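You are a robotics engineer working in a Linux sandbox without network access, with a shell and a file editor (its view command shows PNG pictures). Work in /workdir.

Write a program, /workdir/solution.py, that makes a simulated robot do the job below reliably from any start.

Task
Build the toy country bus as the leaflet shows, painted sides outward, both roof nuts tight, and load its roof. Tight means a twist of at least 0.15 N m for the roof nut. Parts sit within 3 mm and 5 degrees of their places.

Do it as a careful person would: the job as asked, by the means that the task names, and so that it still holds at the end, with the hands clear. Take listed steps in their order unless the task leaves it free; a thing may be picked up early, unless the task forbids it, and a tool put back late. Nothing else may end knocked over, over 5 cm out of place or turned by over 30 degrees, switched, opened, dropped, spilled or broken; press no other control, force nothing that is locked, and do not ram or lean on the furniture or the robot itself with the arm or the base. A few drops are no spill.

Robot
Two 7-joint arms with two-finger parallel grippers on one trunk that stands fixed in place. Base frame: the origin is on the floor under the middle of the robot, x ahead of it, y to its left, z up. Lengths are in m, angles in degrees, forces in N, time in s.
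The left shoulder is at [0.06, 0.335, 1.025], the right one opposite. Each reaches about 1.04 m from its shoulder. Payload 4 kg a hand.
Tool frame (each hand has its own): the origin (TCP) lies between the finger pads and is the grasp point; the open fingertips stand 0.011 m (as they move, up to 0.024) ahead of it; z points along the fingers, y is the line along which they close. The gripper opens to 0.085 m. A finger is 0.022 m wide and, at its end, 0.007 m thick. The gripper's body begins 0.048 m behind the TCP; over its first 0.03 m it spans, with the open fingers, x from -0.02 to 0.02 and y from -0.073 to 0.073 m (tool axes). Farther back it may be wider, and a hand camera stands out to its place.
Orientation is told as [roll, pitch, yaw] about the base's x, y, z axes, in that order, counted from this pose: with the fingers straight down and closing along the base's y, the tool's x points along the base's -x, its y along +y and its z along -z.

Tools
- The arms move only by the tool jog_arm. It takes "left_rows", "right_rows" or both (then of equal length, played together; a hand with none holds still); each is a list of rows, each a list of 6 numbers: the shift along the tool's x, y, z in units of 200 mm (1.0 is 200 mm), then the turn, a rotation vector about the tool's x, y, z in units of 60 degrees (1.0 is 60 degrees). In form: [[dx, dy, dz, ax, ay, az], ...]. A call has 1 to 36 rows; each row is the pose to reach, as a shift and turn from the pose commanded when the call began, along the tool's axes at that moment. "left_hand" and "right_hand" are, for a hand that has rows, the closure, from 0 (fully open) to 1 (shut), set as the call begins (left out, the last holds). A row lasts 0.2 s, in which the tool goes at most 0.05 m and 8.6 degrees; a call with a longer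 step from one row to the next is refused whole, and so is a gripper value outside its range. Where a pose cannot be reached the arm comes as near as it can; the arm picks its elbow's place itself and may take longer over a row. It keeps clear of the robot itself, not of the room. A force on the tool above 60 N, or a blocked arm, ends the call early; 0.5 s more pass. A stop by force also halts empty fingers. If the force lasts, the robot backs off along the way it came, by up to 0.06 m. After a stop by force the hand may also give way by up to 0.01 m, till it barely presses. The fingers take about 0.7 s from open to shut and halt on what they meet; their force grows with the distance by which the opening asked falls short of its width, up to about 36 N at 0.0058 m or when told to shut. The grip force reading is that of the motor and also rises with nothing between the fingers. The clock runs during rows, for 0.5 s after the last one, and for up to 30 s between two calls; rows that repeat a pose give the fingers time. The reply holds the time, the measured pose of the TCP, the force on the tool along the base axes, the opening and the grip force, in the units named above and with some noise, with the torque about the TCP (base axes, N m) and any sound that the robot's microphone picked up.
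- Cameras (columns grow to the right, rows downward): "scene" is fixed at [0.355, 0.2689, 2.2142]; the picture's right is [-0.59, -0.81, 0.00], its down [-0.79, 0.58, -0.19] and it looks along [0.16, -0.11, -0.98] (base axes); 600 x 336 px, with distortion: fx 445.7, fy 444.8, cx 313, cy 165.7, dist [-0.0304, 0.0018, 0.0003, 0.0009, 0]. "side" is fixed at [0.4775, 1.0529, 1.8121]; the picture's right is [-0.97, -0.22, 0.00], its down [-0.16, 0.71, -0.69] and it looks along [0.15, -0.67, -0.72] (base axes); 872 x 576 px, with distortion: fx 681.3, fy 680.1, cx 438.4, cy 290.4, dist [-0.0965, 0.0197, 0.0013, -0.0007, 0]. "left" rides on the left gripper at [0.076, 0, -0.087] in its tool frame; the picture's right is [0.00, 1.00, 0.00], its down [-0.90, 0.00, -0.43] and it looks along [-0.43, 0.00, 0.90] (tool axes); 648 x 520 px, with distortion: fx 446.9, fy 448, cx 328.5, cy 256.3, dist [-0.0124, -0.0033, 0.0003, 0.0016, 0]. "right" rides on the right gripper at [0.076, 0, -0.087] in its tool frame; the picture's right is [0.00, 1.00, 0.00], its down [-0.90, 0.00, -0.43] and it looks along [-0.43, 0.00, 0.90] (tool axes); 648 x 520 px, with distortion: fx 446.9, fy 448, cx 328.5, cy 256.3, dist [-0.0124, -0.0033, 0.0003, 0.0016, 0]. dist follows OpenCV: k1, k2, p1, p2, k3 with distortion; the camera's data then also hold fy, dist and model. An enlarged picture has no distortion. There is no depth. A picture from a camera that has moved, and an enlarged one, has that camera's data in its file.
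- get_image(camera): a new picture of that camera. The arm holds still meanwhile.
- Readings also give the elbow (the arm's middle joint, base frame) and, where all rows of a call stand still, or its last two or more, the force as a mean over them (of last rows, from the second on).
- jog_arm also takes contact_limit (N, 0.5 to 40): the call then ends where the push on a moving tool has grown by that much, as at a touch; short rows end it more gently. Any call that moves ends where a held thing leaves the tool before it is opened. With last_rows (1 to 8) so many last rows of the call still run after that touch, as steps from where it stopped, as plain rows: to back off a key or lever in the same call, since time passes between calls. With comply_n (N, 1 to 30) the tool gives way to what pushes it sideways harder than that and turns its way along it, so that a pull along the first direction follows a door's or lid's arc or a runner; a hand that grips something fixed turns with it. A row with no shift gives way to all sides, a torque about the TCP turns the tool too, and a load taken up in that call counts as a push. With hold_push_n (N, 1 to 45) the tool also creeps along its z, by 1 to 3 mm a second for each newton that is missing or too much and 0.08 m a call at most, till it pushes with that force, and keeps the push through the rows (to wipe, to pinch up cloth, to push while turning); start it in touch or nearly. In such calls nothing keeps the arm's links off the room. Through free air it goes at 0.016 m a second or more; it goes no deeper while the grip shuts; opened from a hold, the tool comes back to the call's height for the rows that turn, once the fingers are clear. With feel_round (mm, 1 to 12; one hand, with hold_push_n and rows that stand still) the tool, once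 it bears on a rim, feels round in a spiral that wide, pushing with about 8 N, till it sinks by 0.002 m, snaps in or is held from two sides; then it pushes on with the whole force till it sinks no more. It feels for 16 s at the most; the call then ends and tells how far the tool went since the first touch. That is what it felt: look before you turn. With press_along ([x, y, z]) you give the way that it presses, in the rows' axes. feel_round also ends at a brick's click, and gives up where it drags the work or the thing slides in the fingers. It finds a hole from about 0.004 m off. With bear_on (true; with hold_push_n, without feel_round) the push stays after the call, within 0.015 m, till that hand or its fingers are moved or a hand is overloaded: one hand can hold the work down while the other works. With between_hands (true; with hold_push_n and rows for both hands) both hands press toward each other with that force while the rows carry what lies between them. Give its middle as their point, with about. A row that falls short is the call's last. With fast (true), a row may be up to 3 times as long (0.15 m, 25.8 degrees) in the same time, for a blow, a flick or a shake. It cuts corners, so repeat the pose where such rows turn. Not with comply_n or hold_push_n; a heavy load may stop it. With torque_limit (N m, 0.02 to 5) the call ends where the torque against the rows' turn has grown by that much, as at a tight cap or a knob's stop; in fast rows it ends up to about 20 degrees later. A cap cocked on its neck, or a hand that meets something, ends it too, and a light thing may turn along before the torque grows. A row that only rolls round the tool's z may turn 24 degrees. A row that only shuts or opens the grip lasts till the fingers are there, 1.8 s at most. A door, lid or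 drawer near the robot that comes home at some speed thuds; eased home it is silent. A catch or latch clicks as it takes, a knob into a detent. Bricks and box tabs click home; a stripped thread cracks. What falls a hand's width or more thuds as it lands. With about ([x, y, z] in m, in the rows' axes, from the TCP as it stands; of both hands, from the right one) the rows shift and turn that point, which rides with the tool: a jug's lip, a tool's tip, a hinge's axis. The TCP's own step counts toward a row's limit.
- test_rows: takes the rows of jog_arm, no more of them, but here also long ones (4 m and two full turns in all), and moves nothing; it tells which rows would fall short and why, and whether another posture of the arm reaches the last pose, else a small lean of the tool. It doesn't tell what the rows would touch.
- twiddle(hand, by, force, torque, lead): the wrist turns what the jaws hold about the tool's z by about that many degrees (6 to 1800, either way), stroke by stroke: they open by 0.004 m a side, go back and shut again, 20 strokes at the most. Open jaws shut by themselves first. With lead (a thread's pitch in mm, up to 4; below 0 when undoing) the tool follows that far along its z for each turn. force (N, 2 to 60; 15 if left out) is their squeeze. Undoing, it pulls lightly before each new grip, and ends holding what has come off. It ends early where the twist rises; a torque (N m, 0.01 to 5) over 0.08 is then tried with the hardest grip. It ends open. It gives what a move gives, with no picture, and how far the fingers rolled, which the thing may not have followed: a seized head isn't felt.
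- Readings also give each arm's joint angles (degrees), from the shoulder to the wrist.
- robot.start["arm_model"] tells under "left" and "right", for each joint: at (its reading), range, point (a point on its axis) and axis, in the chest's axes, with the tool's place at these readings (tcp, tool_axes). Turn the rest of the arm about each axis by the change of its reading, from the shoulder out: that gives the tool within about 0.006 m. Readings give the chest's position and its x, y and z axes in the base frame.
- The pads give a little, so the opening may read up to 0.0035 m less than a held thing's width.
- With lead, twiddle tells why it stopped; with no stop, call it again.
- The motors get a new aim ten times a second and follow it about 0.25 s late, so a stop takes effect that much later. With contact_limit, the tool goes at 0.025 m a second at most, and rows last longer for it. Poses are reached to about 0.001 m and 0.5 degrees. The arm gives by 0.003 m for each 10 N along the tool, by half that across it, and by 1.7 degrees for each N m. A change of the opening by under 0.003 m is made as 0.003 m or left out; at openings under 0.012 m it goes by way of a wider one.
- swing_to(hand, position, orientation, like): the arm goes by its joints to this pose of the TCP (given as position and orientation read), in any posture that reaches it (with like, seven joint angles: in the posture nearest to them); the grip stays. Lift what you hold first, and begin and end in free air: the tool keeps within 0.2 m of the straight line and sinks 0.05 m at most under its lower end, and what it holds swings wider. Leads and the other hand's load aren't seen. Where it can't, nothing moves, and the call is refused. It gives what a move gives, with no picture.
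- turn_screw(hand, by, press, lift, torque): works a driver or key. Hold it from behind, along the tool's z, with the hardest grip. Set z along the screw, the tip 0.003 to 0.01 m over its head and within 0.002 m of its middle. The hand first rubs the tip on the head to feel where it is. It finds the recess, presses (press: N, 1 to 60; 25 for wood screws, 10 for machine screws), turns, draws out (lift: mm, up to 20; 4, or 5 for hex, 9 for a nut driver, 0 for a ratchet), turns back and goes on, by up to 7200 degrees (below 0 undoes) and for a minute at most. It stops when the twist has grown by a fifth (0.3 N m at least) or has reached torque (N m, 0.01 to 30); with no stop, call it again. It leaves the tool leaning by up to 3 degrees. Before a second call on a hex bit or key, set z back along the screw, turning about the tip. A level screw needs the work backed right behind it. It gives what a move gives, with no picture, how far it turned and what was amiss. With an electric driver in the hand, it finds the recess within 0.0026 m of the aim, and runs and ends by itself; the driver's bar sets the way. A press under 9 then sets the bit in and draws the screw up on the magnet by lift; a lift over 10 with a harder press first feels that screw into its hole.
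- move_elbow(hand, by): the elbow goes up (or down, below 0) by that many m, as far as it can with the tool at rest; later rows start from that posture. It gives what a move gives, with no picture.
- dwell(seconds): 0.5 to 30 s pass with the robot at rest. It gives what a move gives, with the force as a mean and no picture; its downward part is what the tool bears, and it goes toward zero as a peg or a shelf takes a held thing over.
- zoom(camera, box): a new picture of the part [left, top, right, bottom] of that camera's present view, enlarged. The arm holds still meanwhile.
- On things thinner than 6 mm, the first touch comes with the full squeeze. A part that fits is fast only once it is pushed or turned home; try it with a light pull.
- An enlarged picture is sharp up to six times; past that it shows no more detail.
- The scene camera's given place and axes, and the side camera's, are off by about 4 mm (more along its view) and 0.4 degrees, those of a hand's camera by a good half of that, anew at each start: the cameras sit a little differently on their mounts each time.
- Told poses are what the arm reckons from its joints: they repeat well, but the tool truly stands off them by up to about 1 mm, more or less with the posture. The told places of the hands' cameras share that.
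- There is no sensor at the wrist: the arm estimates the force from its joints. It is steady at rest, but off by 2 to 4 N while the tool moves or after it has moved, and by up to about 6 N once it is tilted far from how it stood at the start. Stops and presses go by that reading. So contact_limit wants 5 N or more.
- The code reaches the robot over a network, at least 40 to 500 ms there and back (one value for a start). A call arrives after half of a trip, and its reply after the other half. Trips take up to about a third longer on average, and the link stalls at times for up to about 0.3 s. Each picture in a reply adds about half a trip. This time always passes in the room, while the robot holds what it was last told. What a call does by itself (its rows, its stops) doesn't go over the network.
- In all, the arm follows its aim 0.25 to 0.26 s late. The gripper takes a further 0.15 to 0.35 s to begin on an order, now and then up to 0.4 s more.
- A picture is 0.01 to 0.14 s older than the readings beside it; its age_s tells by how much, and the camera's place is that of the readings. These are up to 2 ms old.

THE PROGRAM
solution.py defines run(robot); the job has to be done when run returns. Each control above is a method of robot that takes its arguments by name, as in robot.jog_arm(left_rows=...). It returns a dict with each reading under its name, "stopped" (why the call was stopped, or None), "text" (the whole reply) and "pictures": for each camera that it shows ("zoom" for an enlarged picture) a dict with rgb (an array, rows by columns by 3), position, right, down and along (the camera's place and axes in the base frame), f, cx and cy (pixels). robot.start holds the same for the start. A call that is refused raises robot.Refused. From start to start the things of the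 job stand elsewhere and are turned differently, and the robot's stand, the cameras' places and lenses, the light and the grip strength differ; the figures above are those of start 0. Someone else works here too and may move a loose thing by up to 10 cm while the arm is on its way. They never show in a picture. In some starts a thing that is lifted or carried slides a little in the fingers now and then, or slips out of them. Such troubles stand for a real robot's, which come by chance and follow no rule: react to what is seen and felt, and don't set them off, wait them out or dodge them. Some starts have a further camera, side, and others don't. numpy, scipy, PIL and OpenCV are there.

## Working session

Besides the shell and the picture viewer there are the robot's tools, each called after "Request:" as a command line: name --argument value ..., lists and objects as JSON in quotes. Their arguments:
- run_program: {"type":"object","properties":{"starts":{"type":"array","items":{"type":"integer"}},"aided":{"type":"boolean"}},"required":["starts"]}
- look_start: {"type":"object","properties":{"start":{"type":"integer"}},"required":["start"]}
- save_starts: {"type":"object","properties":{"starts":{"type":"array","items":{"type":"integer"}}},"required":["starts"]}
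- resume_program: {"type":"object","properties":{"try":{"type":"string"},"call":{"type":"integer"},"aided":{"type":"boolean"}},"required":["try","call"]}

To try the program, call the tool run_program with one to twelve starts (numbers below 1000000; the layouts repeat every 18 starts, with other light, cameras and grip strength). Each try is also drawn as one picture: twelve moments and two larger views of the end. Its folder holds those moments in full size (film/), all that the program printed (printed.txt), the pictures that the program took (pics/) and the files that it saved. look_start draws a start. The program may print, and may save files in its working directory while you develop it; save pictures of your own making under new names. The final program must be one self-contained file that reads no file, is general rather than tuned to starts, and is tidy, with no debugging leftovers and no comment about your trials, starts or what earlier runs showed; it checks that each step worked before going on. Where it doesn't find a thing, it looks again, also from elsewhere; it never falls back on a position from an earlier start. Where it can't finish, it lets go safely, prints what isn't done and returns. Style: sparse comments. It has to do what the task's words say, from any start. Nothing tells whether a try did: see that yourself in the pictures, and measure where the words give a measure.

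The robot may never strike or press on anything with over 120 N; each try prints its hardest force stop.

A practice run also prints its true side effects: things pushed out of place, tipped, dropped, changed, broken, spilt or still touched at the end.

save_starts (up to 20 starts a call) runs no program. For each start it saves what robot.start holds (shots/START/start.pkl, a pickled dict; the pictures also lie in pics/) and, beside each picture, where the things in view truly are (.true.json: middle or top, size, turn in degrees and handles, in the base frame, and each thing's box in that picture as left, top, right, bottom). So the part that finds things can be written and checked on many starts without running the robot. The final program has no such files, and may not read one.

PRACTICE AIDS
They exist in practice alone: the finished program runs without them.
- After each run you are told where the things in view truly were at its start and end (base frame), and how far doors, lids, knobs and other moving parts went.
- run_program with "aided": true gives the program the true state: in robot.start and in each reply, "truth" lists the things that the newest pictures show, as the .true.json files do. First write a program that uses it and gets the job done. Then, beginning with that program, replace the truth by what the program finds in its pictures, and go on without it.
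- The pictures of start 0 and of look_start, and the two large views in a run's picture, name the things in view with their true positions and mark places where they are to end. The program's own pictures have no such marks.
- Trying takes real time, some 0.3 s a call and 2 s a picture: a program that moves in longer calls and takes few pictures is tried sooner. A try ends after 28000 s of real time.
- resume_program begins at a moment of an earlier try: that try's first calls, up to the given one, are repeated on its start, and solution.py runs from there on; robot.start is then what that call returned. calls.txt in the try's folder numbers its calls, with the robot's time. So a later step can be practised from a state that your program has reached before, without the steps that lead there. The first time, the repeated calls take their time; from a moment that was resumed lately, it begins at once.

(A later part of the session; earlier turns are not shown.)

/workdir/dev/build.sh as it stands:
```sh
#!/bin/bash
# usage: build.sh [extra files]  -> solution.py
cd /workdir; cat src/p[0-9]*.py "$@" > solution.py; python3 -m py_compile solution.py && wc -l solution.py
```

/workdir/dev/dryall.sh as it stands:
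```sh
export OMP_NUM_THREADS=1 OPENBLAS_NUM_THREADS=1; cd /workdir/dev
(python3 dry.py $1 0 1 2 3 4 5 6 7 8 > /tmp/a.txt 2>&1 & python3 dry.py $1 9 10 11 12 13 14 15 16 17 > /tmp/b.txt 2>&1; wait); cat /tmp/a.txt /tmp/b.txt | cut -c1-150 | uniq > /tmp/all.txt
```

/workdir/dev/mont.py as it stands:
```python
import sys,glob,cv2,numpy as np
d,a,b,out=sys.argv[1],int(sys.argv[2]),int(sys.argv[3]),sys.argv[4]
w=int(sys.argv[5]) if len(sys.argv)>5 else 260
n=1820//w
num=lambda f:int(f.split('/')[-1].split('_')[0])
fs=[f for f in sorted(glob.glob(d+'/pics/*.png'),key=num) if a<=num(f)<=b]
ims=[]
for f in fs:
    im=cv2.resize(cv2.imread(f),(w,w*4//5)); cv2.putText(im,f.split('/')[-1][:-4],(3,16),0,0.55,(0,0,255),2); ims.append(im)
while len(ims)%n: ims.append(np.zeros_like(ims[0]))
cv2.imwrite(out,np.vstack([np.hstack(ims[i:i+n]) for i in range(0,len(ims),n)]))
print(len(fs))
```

```bash
cd /workdir; time bash dev/dryall.sh -v; cp /tmp/all.txt /tmp/all_new.txt; diff /tmp/all_old.txt /tmp/all_new.txt | grep -c '^>' ; wc -l /tmp/all_new.txt; diff /tmp/all_old.txt /tmp/all_new.txt | grep '^[<>]' | head -70; grep -v "^   " /tmp/all_new.txt | head -30
```

```text
29
475 /tmp/all_new.txt
<    board m3.7 left w12 o24 at (0 0 35) yaw 269>280 lean (0 -0) ease 76 152 (578 141)>(566 476)
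>    board m3.5 left w12 o20 at (0 0 27) yaw 269>280 lean (0 -0) ease 76 152 (578 141)>(566 476)
<    oranges m2.3 right w32 o44 at (5 0 31) yaw 80>90 lean (15 -3) ease 101 59 (671 -236)>(637 4)
<    sack m3.9 right w49 o61 at (0 0 37) yaw 202>180 lean (0 -0) ease 187 53 (578 -280)>(593 4)
<    takes 28 46s ['bonnet', 'board', 'orange seat', 'sack', 'nut']
>    oranges m1.9 right w32 o44 at (5 0 33) yaw 80>90 lean (15 -3) ease 101 59 (671 -236)>(637 4)
>    sack m3.7 right w49 o61 at (0 0 38) yaw 202>180 lean (2 -5) ease 172 74 (578 -280)>(593 4)
>    takes 28 47s ['bonnet', 'board', 'orange seat', 'sack', 'nut']
<    oranges m2.7 right w32 o44 at (2 0 30) yaw 255>270 lean (5 -1) ease 97 34 (689 -237)>(637 4)
<    sack m3.9 right w49 o61 at (0 0 37) yaw 187>180 lean (0 -0) ease 175 53 (602 -280)>(593 4)
>    oranges m2.3 right w32 o44 at (2 0 33) yaw 255>270 lean (10 -3) ease 106 46 (689 -237)>(637 4)
>    sack m3.7 right w49 o61 at (0 0 38) yaw 187>180 lean (1 -5) ease 194 74 (602 -280)>(593 4)
<    board m3.7 left w12 o24 at (0 0 35) yaw 271>273 lean (0 -0) ease 49 157 (576 65)>(566 428)
>    board m3.5 left w12 o20 at (0 0 27) yaw 271>273 lean (0 -0) ease 49 157 (576 65)>(566 428)
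<    oranges m0.9 right w32 o44 at (2 0 30) yaw 270>270 lean (10 0) ease 69 46 (710 -227)>(637 4)
<    sack m3.9 right w49 o61 at (0 0 37) yaw 183>180 lean (0 -0) ease 150 52 (626 -280)>(593 4)
<    takes 26 28s ['bonnet', 'board', 'orange seat', 'sack', 'nut']
>    oranges m0.7 right w32 o44 at (2 0 32) yaw 270>270 lean (5 0) ease 66 33 (710 -227)>(637 4)
>    sack m3.7 right w49 o61 at (0 0 38) yaw 183>180 lean (0 -5) ease 177 74 (626 -280)>(593 4)
>    takes 26 29s ['bonnet', 'board', 'orange seat', 'sack', 'nut']
<    oranges m0.9 right w32 o44 at (2 0 30) yaw 94>90 lean (10 1) ease 82 48 (698 -249)>(637 4)
<    sack m3.3 right w49 o57 at (0 -2 37) yaw 190>180 lean (2 -10) ease 187 100 (626 -268)>(593 4)
>    oranges m0.7 right w32 o44 at (2 0 32) yaw 94>90 lean (5 0) ease 82 35 (698 -249)>(637 4)
>    sack m3.3 right w49 o61 at (0 -10 36) yaw 190>180 lean (3 -15) ease 153 128 (626 -268)>(593 4)
<    oranges m-0.1 right w32 o44 at (12 0 31) yaw 265>270 lean (25 -2) ease 83 86 (715 -209)>(637 4)
<    sack m3.4 right w49 o57 at (0 0 37) yaw 176>180 lean (0 -0) ease 163 54 (614 -268)>(593 4)
>    oranges m-0.5 right w32 o44 at (8 0 33) yaw 265>270 lean (35 -3) ease 86 105 (715 -209)>(637 4)
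>    sack m3.2 right w49 o57 at (0 0 38) yaw 176>180 lean (-0 -5) ease 189 75 (614 -268)>(593 4)
<    oranges m2.7 right w32 o44 at (2 0 30) yaw 94>90 lean (5 0) ease 72 34 (705 -244)>(637 4)
<    sack m3.9 right w49 o61 at (0 0 37) yaw 184>180 lean (0 -0) ease 151 53 (626 -280)>(593 4)
>    oranges m2.4 right w32 o44 at (0 0 32) yaw 94>90 lean (0 -0) ease 70 19 (705 -244)>(637 4)
>    sack m3.7 right w49 o61 at (0 0 38) yaw 184>180 lean (0 -5) ease 178 74 (626 -280)>(593 4)
<    oranges m0.9 right w32 o44 at (2 0 30) yaw 82>90 lean (10 -1) ease 96 46 (692 -235)>(637 4)
<    sack m3.8 right w49 o61 at (0 -2 37) yaw 194>180 lean (2 -10) ease 179 98 (614 -268)>(593 4)
>    oranges m0.7 right w32 o44 at (2 0 32) yaw 82>90 lean (5 -1) ease 89 33 (692 -235)>(637 4)
>    sack m3.7 right w49 o61 at (0 0 38) yaw 194>180 lean (1 -5) ease 187 74 (614 -268)>(593 4)
<    oranges m2.7 right w32 o44 at (2 0 30) yaw 254>270 lean (5 -1) ease 86 34 (703 -289)>(637 4)
<    sack m3.9 right w49 o61 at (0 0 37) yaw 184>180 lean (0 -0) ease 163 53 (614 -280)>(593 4)
<    takes 26 25s ['bonnet', 'board', 'orange seat', 'sack', 'nut']
>    oranges m2.3 right w32 o44 at (0 0 32) yaw 254>270 lean (0 -0) ease 77 19 (703 -289)>(637 4)
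>    sack m3.7 right w49 o61 at (0 0 38) yaw 184>180 lean (0 -5) ease 189 74 (614 -280)>(593 4)
>    takes 26 26s ['bonnet', 'board', 'orange seat', 'sack', 'nut']
<    oranges m2.0 right w32 o44 at (8 0 31) yaw 258>270 lean (29 -6) ease 111 95 (708 -219)>(637 4)
<    sack m3.9 right w49 o61 at (0 0 37) yaw 176>180 lean (0 -0) ease 152 53 (626 -280)>(593 4)
<    takes 26 35s ['board', 'orange seat', 'sack', 'nut']
>    oranges m1.6 right w32 o44 at (8 0 33) yaw 258>270 lean (29 -6) ease 111 95 (708 -219)>(637 4)
>    sack m3.7 right w49 o61 at (0 0 38) yaw 176>180 lean (-0 -5) ease 178 75 (626 -280)>(593 4)
>    takes 26 36s ['board', 'orange seat', 'sack', 'nut']
<    oranges m0.9 right w32 o44 at (2 0 30) yaw 98>90 lean (10 1) ease 77 46 (695 -229)>(637 4)
<    sack m3.9 right w49 o61 at (0 0 37) yaw 172>180 lean (0 -0) ease 188 53 (566 -268)>(593 4)
>    oranges m0.5 right w32 o44 at (2 0 33) yaw 98>90 lean (10 1) ease 76 45 (695 -229)>(637 4)
>    sack m3.7 right w49 o61 at (0 0 38) yaw 172>180 lean (-1 -5) ease 162 74 (566 -268)>(593 4)
<    takes 21 30s ['bonnet', 'board', 'orange seat', 'teal seat', 'sack']
>    takes 21 31s ['bonnet', 'board', 'orange seat', 'teal seat', 'sack']
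<    oranges m2.4 right w32 o44 at (5 0 31) yaw 265>270 lean (15 -1) ease 70 59 (719 -221)>(637 4)
<    sack m3.9 right w49 o61 at (0 0 37) yaw 182>180 lean (0 -0) ease 174 53 (602 -280)>(593 4)
>    oranges m2.1 right w32 o44 at (5 0 33) yaw 265>270 lean (15 -1) ease 70 59 (719 -221)>(637 4)
>    sack m3.7 right w49 o61 at (0 0 38) yaw 182>180 lean (0 -5) ease 195 74 (602 -280)>(593 4)
layout 0 22
layout 1 22
layout 2 22
layout 3 22
layout 4 22
layout 5 17
layout 6 22
layout 7 22
layout 8 22
layout 9 17
layout 10 22
layout 11 17
layout 12 17
layout 13 22
layout 14 17
layout 15 17
layout 16 17
layout 17 22
real	4m22.410s
user	8m2.205s
sys	0m3.013s
```

```bash
cd /workdir; cp /tmp/p4_old.py src/p4_arm.py; dev/build.sh; diff final_candidate.py solution.py; python -m pyflakes solution.py 2>&1 | head; md5sum solution.py
```

```text
2032 solution.py
1274a1275,1280
>     def neighbours(self, thing, distance):
>         """The loose things within that distance of a thing, the nearest first."""
>         relief = Relief([(thing.shape, thing.pose)], self.table)
>         gaps = {t: relief.clearance(apply(t.pose, t.shape.cloud)) for t in self.loose() if t is not thing}
>         return sorted((t for t in gaps if gaps[t] < distance), key=gaps.get)
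> 
1491,1492c1497,1498
<         self.confirm(self.chassis, *proof)
<         self.confirm(thing, *proof)
---
>         for part in (self.chassis, thing, *self.neighbours(thing, 25 * MM)):
>             self.confirm(part, *proof)
1698,1700c1704
<         relief = Relief([(thing.shape, thing.pose)], self.table)
<         gaps = {t: relief.clearance(apply(t.pose, t.shape.cloud)) for t in self.loose() if t is not thing}
<         neighbours = sorted((t for t in gaps if gaps[t] < 50 * MM), key=gaps.get)
---
>         neighbours = self.neighbours(thing, 50 * MM)
1800a1805,1823
>     def coax(self, thing, base, place):
>         """Squares up a board that rides on a peg and lets it drop again; the seats leave no room to lift it out."""
>         hung = raised(base.pose @ place, DROPS['board'])
>         plan = self.plan(thing, [(hung, 0)], hung)
>         if not plan:
>             raise Trouble('no hand reaches the board')
>         arm, opening = plan.arm, plan.width + 20 * MM
>         self.travel(arm, arm.within(raised(hung @ plan.grasp, 20 * MM)), opening)
>         self.confirm(base, arm.look())
>         for along, across, swivel in SEARCH:
>             aim = place @ upright(along * MM, across * MM, 0, np.degrees(swivel * MM / thing.shape.radius))
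>             for T, width in ((place, 0), (aim, opening)):
>                 arm.glide(raised(base.pose @ T, PEG) @ plan.grasp, step=3 * MM, contact_limit=TOUCH)
>                 arm.jaws(width)
>             self.move(arm, raised(arm.tool, 20 * MM))
>             if self.see_home(thing, base, place, arm.look()):
>                 break
>         self.check(arm, thing, base, place)
> 
1857a1881,1882
>         if thing.kind == 'board' and thing.shape.offset(thing.pose, base.pose @ place) < PEG + 7 * MM:
>             return self.coax(thing, base, place)
python3.13: No module named pyflakes
b38587005727277b601c6ea2b8830cea  solution.py
```

Request:
run_program --starts '[540,541,542,543,544,545]'

```text
start 540: the program ran to its end; ended at 2840 s after 1040 calls; force stops 0; side effects: none; picture: runs/048_start540/film.png
truly, at the start (base frame, m): bus chassis middle [0.777, 0.073, 0.769], turned -92.0 degrees; radiator grille middle [0.589, 0.514, 0.761], turned -86.0 degrees; bus bonnet middle [0.646, 0.225, 0.76], turned -118.0 degrees; windscreen frame middle [0.598, 0.46, 0.792], turned -77.0 degrees; bus tailboard middle [0.593, 0.385, 0.792], turned -94.0 degrees; green bus seat middle [0.627, -0.077, 0.765], turned -86.0 degrees; orange bus seat middle [0.586, -0.228, 0.765], turned -84.0 degrees; purple bus seat middle [0.614, -0.153, 0.765], turned -116.0 degrees; teal bus seat middle [0.581, -0.297, 0.765], turned -73.0 degrees; bus side board middle [0.578, 0.141, 0.751], turned -91.0 degrees; bus side board middle [0.614, 0.07, 0.751], turned -89.0 degrees; bus roof middle [0.772, 0.416, 0.751], turned -99.0 degrees; roof crest middle [0.586, 0.32, 0.751], turned -56.0 degrees; bus ladder middle [0.569, -0.371, 0.792], turned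 -86.0 degrees; toy coffee sack middle [0.696, -0.144, 0.755], turned -81.0 degrees; toy orange load middle [0.671, -0.236, 0.754], turned -100.0 degrees
truly, at the end (base frame, m): bus chassis middle [0.618, -0.025, 0.769], turned -89.0 degrees; radiator grille middle [0.614, 0.139, 0.811], turned -89.0 degrees; bus bonnet middle [0.615, 0.098, 0.81], turned -90.0 degrees; windscreen frame middle [0.616, 0.058, 0.842], turned -88.0 degrees; bus tailboard middle [0.621, -0.147, 0.842], turned -89.0 degrees; green bus seat middle [0.617, 0.021, 0.815], turned -88.0 degrees; orange bus seat middle [0.618, -0.021, 0.815], turned -89.0 degrees; purple bus seat middle [0.619, -0.063, 0.815], turned -88.0 degrees; teal bus seat middle [0.62, -0.105, 0.815], turned -89.0 degrees; bus side board middle [0.664, -0.042, 0.801], turned 91.0 degrees; bus side board middle [0.573, 0.04, 0.751], turned -90.0 degrees; bus roof middle [0.772, 0.416, 0.751], turned -99.0 degrees; roof crest middle [0.586, 0.32, 0.751], turned -56.0 degrees; bus ladder middle [0.569, -0.371, 0.792], turned -86.0 degrees; toy coffee sack middle [0.578, -0.279, 0.755], turned -59.0 degrees; toy orange load middle [0.671, -0.236, 0.754], turned -100.0 degrees
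Trouble: the grille is not where it was.
Trouble: the hand had no room to grasp the board.
Trouble: the hand had no room to grasp the board.
Trouble: the hand had no room to grasp the board.
Trouble: the hand had no room to grasp the board.
Trouble: the hand had no room to grasp the board.
Trouble: the hand had no room to grasp the board.
Trouble: the hand had no room to grasp the board.
Trouble: the hand had no room to grasp the board.
Trouble: the hand had no room to grasp the board.
Trouble: the hand had no room to grasp the board.
Trouble: the hand had no room to grasp the board.
Trouble: the hand had no room to grasp the board.
Trouble: the hand had no room to grasp the board.
Not done. Still to be fitted: board, roof, nut, nut, ladder, crest, wheel, churn, suitcase, oranges, sack.

start 541: the program ran to its end; ended at 1676 s after 684 calls; force stops 0; side effects: none; picture: runs/048_start541/film.png
truly, at the start (base frame, m): bus chassis middle [0.745, 0.065, 0.769], turned -92.0 degrees; radiator grille middle [0.592, 0.551, 0.761], turned -104.0 degrees; bus bonnet middle [0.609, 0.206, 0.76], turned -92.0 degrees; windscreen frame middle [0.616, 0.449, 0.792], turned -79.0 degrees; bus tailboard middle [0.596, 0.391, 0.792], turned -105.0 degrees; green bus seat middle [0.581, -0.085, 0.765], turned -83.0 degrees; orange bus seat middle [0.613, -0.239, 0.765], turned -90.0 degrees; purple bus seat middle [0.61, -0.174, 0.765], turned -104.0 degrees; teal bus seat middle [0.59, -0.292, 0.765], turned -110.0 degrees; bus side board middle [0.555, 0.042, 0.751], turned -92.0 degrees; bus side board middle [0.626, 0.041, 0.751], turned -90.0 degrees; bus roof middle [0.78, 0.429, 0.751], turned -72.0 degrees; roof crest middle [0.623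, 0.285, 0.751], turned -74.0 degrees; bus ladder middle [0.593, -0.379, 0.792], turned -63.0 degrees; toy coffee sack middle [0.701, -0.17, 0.755], turned -80.0 degrees; toy orange load middle [0.689, -0.237, 0.754], turned -105.0 degrees
truly, at the end (base frame, m): bus chassis middle [0.618, -0.027, 0.769], turned -90.0 degrees; radiator grille middle [0.618, 0.137, 0.811], turned -90.0 degrees; bus bonnet middle [0.618, 0.095, 0.81], turned -91.0 degrees; windscreen frame middle [0.618, 0.056, 0.842], turned -91.0 degrees; bus tailboard middle [0.619, -0.149, 0.842], turned -91.0 degrees; green bus seat middle [0.618, 0.019, 0.815], turned -90.0 degrees; orange bus seat middle [0.618, -0.023, 0.815], turned -90.0 degrees; purple bus seat middle [0.618, -0.065, 0.815], turned -90.0 degrees; teal bus seat middle [0.619, -0.107, 0.815], turned -91.0 degrees; bus side board middle [0.663, -0.045, 0.801], turned 90.0 degrees; bus side board middle [0.573, -0.045, 0.801], turned -90.0 degrees; bus roof middle [0.618, -0.039, 0.889], turned -89.0 degrees; roof crest middle [0.617, 0.082, 0.898], turned -90.0 degrees; bus ladder middle [0.645, -0.182, 0.842], turned -90.0 degrees; toy coffee sack middle [0.596, 0.006, 0.902], turned -89.0 degrees; toy orange load middle [0.64, 0.007, 0.901], turned -89.0 degrees
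The bus is built and loaded.

start 542: the program ran to its end; ended at 1457 s after 640 calls; force stops 0; side effects: none; picture: runs/048_start542/film.png
truly, at the start (base frame, m): bus chassis middle [0.748, 0.086, 0.769], turned -90.0 degrees; radiator grille middle [0.594, 0.54, 0.761], turned -77.0 degrees; bus bonnet middle [0.582, 0.221, 0.76], turned -58.0 degrees; windscreen frame middle [0.6, 0.453, 0.792], turned -70.0 degrees; bus tailboard middle [0.59, 0.347, 0.792], turned -83.0 degrees; green bus seat middle [0.619, -0.078, 0.765], turned -114.0 degrees; orange bus seat middle [0.592, -0.211, 0.765], turned -79.0 degrees; purple bus seat middle [0.622, -0.149, 0.765], turned -81.0 degrees; teal bus seat middle [0.596, -0.276, 0.765], turned -79.0 degrees; bus side board middle [0.576, 0.064, 0.751], turned -89.0 degrees; bus side board middle [0.612, 0.068, 0.751], turned -93.0 degrees; bus roof middle [0.798, 0.439, 0.751], turned -62.0 degrees; roof crest middle [0.596, 0.285, 0.751], turned -84.0 degrees; bus ladder middle [0.717, -0.297, 0.792], turned -121.0 degrees; toy coffee sack middle [0.709, -0.149, 0.755], turned -81.0 degrees; toy orange load middle [0.71, -0.227, 0.754], turned -90.0 degrees
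truly, at the end (base frame, m): bus chassis middle [0.621, -0.027, 0.769], turned -90.0 degrees; radiator grille middle [0.62, 0.138, 0.811], turned -89.0 degrees; bus bonnet middle [0.62, 0.096, 0.81], turned -91.0 degrees; windscreen frame middle [0.62, 0.056, 0.842], turned -90.0 degrees; bus tailboard middle [0.622, -0.148, 0.842], turned -90.0 degrees; green bus seat middle [0.621, 0.019, 0.815], turned -90.0 degrees; orange bus seat middle [0.621, -0.023, 0.815], turned -90.0 degrees; purple bus seat middle [0.621, -0.064, 0.815], turned -90.0 degrees; teal bus seat middle [0.622, -0.106, 0.815], turned -90.0 degrees; bus side board middle [0.576, -0.045, 0.801], turned -90.0 degrees; bus side board middle [0.666, -0.045, 0.801], turned 90.0 degrees; bus roof middle [0.621, -0.038, 0.889], turned -89.0 degrees; roof crest middle [0.619, 0.083, 0.898], turned -89.0 degrees; bus ladder middle [0.648, -0.182, 0.842], turned -89.0 degrees; toy coffee sack middle [0.599, 0.007, 0.902], turned -89.0 degrees; toy orange load middle [0.642, 0.007, 0.901], turned -89.0 degrees
The bus is built and loaded.

start 543: the program ran to its end; ended at 1462 s after 663 calls; force stops 0; side effects: none; picture: runs/048_start543/film.png
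truly, at the start (base frame, m): bus chassis middle [0.765, 0.065, 0.769], turned -86.0 degrees; radiator grille middle [0.615, 0.541, 0.761], turned -65.0 degrees; bus bonnet middle [0.626, 0.227, 0.76], turned -96.0 degrees; windscreen frame middle [0.599, 0.465, 0.792], turned -90.0 degrees; bus tailboard middle [0.607, 0.36, 0.792], turned -104.0 degrees; green bus seat middle [0.598, -0.102, 0.765], turned -98.0 degrees; orange bus seat middle [0.577, -0.219, 0.765], turned -86.0 degrees; purple bus seat middle [0.622, -0.166, 0.765], turned -97.0 degrees; teal bus seat middle [0.592, -0.285, 0.765], turned -94.0 degrees; bus side board middle [0.57, 0.039, 0.751], turned -98.0 degrees; bus side board middle [0.621, 0.028, 0.751], turned -91.0 degrees; bus roof middle [0.753, 0.422, 0.751], turned -93.0 degrees; roof crest middle [0.597, 0.301, 0.751], turned -80.0 degrees; bus ladder middle [0.567, -0.34, 0.792], turned -58.0 degrees; toy coffee sack middle [0.704, -0.179, 0.755], turned -88.0 degrees; toy orange load middle [0.698, -0.249, 0.754], turned -86.0 degrees
truly, at the end (base frame, m): bus chassis middle [0.62, -0.026, 0.769], turned -90.0 degrees; radiator grille middle [0.619, 0.138, 0.811], turned -90.0 degrees; bus bonnet middle [0.62, 0.097, 0.81], turned -90.0 degrees; windscreen frame middle [0.619, 0.057, 0.842], turned -90.0 degrees; bus tailboard middle [0.62, -0.148, 0.842], turned -90.0 degrees; green bus seat middle [0.62, 0.02, 0.815], turned -90.0 degrees; orange bus seat middle [0.62, -0.022, 0.815], turned -90.0 degrees; purple bus seat middle [0.62, -0.064, 0.815], turned -90.0 degrees; teal bus seat middle [0.62, -0.106, 0.815], turned -90.0 degrees; bus side board middle [0.575, -0.044, 0.801], turned -90.0 degrees; bus side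 board middle [0.665, -0.044, 0.801], turned 90.0 degrees; bus roof middle [0.62, -0.037, 0.889], turned -89.0 degrees; roof crest middle [0.618, 0.084, 0.898], turned -89.0 degrees; bus ladder middle [0.647, -0.181, 0.842], turned -89.0 degrees; toy coffee sack middle [0.597, 0.008, 0.902], turned -89.0 degrees; toy orange load middle [0.641, 0.009, 0.901], turned -89.0 degrees
Trouble: the green seat is not where it was.
The bus is built and loaded.

start 544: the program ran to its end; ended at 1397 s after 656 calls; force stops 0; side effects: none; picture: runs/048_start544/film.png
truly, at the start (base frame, m): bus chassis middle [0.731, 0.081, 0.769], turned -88.0 degrees; radiator grille middle [0.643, 0.557, 0.761], turned -103.0 degrees; bus bonnet middle [0.595, 0.199, 0.76], turned -92.0 degrees; windscreen frame middle [0.594, 0.445, 0.792], turned -107.0 degrees; bus tailboard middle [0.602, 0.391, 0.792], turned -85.0 degrees; green bus seat middle [0.581, -0.082, 0.765], turned -67.0 degrees; orange bus seat middle [0.614, -0.218, 0.765], turned -110.0 degrees; purple bus seat middle [0.582, -0.137, 0.765], turned -89.0 degrees; teal bus seat middle [0.576, -0.296, 0.765], turned -97.0 degrees; bus side board middle [0.575, 0.06, 0.751], turned -90.0 degrees; bus side board middle [0.613, 0.06, 0.751], turned -84.0 degrees; bus roof middle [0.809, 0.429, 0.751], turned -103.0 degrees; roof crest middle [0.599, 0.261, 0.751], turned -93.0 degrees; bus ladder middle [0.587, -0.358, 0.792], turned -124.0 degrees; toy coffee sack middle [0.68, -0.135, 0.755], turned -99.0 degrees; toy orange load middle [0.715, -0.209, 0.754], turned -95.0 degrees
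truly, at the end (base frame, m): bus chassis middle [0.622, -0.025, 0.769], turned -90.0 degrees; radiator grille middle [0.621, 0.139, 0.811], turned -90.0 degrees; bus bonnet middle [0.621, 0.098, 0.81], turned -91.0 degrees; windscreen frame middle [0.621, 0.057, 0.842], turned -90.0 degrees; bus tailboard middle [0.623, -0.147, 0.842], turned -90.0 degrees; green bus seat middle [0.621, 0.021, 0.815], turned -90.0 degrees; orange bus seat middle [0.621, -0.021, 0.815], turned -90.0 degrees; purple bus seat middle [0.622, -0.063, 0.815], turned -90.0 degrees; teal bus seat middle [0.622, -0.105, 0.815], turned -90.0 degrees; bus side board middle [0.667, -0.044, 0.801], turned 90.0 degrees; bus side board middle [0.577, -0.044, 0.801], turned -90.0 degrees; bus roof middle [0.622, -0.037, 0.889], turned -89.0 degrees; roof crest middle [0.62, 0.085, 0.898], turned -89.0 degrees; bus ladder middle [0.648, -0.18, 0.842], turned -90.0 degrees; toy coffee sack middle [0.6, 0.008, 0.902], turned -89.0 degrees; toy orange load middle [0.643, 0.009, 0.901], turned -89.0 degrees
Trouble: the sack is not where it was.
The bus is built and loaded.

start 545: the program ran to its end; ended at 1419 s after 641 calls; force stops 0; side effects: none; picture: runs/048_start545/film.png
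truly, at the start (base frame, m): bus chassis middle [0.753, 0.087, 0.769], turned -95.0 degrees; radiator grille middle [0.605, 0.516, 0.761], turned -104.0 degrees; bus bonnet middle [0.577, 0.217, 0.76], turned -87.0 degrees; windscreen frame middle [0.615, 0.449, 0.792], turned -96.0 degrees; bus tailboard middle [0.588, 0.385, 0.792], turned -86.0 degrees; green bus seat middle [0.576, -0.096, 0.765], turned -91.0 degrees; orange bus seat middle [0.621, -0.236, 0.765], turned -89.0 degrees; purple bus seat middle [0.593, -0.17, 0.765], turned -73.0 degrees; teal bus seat middle [0.621, -0.286, 0.765], turned -101.0 degrees; bus side board middle [0.573, 0.06, 0.751], turned -94.0 degrees; bus side board middle [0.645, 0.055, 0.751], turned -92.0 degrees; bus roof middle [0.751, 0.436, 0.751], turned -86.0 degrees; roof crest middle [0.613, 0.335, 0.751], turned -88.0 degrees; bus ladder middle [0.568, -0.381, 0.792], turned -62.0 degrees; toy coffee sack middle [0.705, -0.168, 0.755], turned -70.0 degrees; toy orange load middle [0.704, -0.274, 0.754], turned -99.0 degrees
truly, at the end (base frame, m): bus chassis middle [0.616, -0.027, 0.769], turned -90.0 degrees; radiator grille middle [0.615, 0.137, 0.811], turned -90.0 degrees; bus bonnet middle [0.615, 0.096, 0.81], turned -89.0 degrees; windscreen frame middle [0.615, 0.056, 0.842], turned -90.0 degrees; bus tailboard middle [0.617, -0.149, 0.842], turned -90.0 degrees; green bus seat middle [0.616, 0.019, 0.815], turned -89.0 degrees; orange bus seat middle [0.616, -0.023, 0.815], turned -89.0 degrees; purple bus seat middle [0.617, -0.065, 0.815], turned -90.0 degrees; teal bus seat middle [0.617, -0.106, 0.815], turned -89.0 degrees; bus side board middle [0.661, -0.045, 0.801], turned 91.0 degrees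; bus side board middle [0.571, -0.045, 0.801], turned -90.0 degrees; bus roof middle [0.617, -0.038, 0.889], turned -90.0 degrees; roof crest middle [0.616, 0.083, 0.898], turned -90.0 degrees; bus ladder middle [0.643, -0.182, 0.842], turned -90.0 degrees; toy coffee sack middle [0.595, 0.007, 0.902], turned -89.0 degrees; toy orange load middle [0.639, 0.008, 0.901], turned -89.0 degrees
The bus is built and loaded.
```

```bash
cd /workdir; python dev/mont.py runs/048_start540 1 400 /tmp/m540.png 180; awk '{printf "%s:%s:%s ", $1,$2,substr($4,1,3)} END{print ""}' runs/048_start540/calls.txt | tr ' ' '\n' | sed -n 1,30p | tr '\n' ' '
```

```text
114
1:5.1:jog 2:10.4:jog 3:10.5:get 4:14.4:jog 5:14.5:get 6:16.2:jog 7:16.3:get 8:18.0:jog 9:18.1:get 10:20.4:jog 11:23.0:jog 12:23.1:get 13:27.8:jog 14:27.9:get 15:30.2:jog 16:30.3:get 17:31.9:jog 18:32.0:get 19:34.8:jog 20:34.9:get 21:69.6:jog 22:69.7:get 23:73.8:jog 24:73.9:get 25:75.6:jog 26:75.7:get 27:77.5:jog 28:77.5:get 29:79.9:jog 30:85.1:jog 
```

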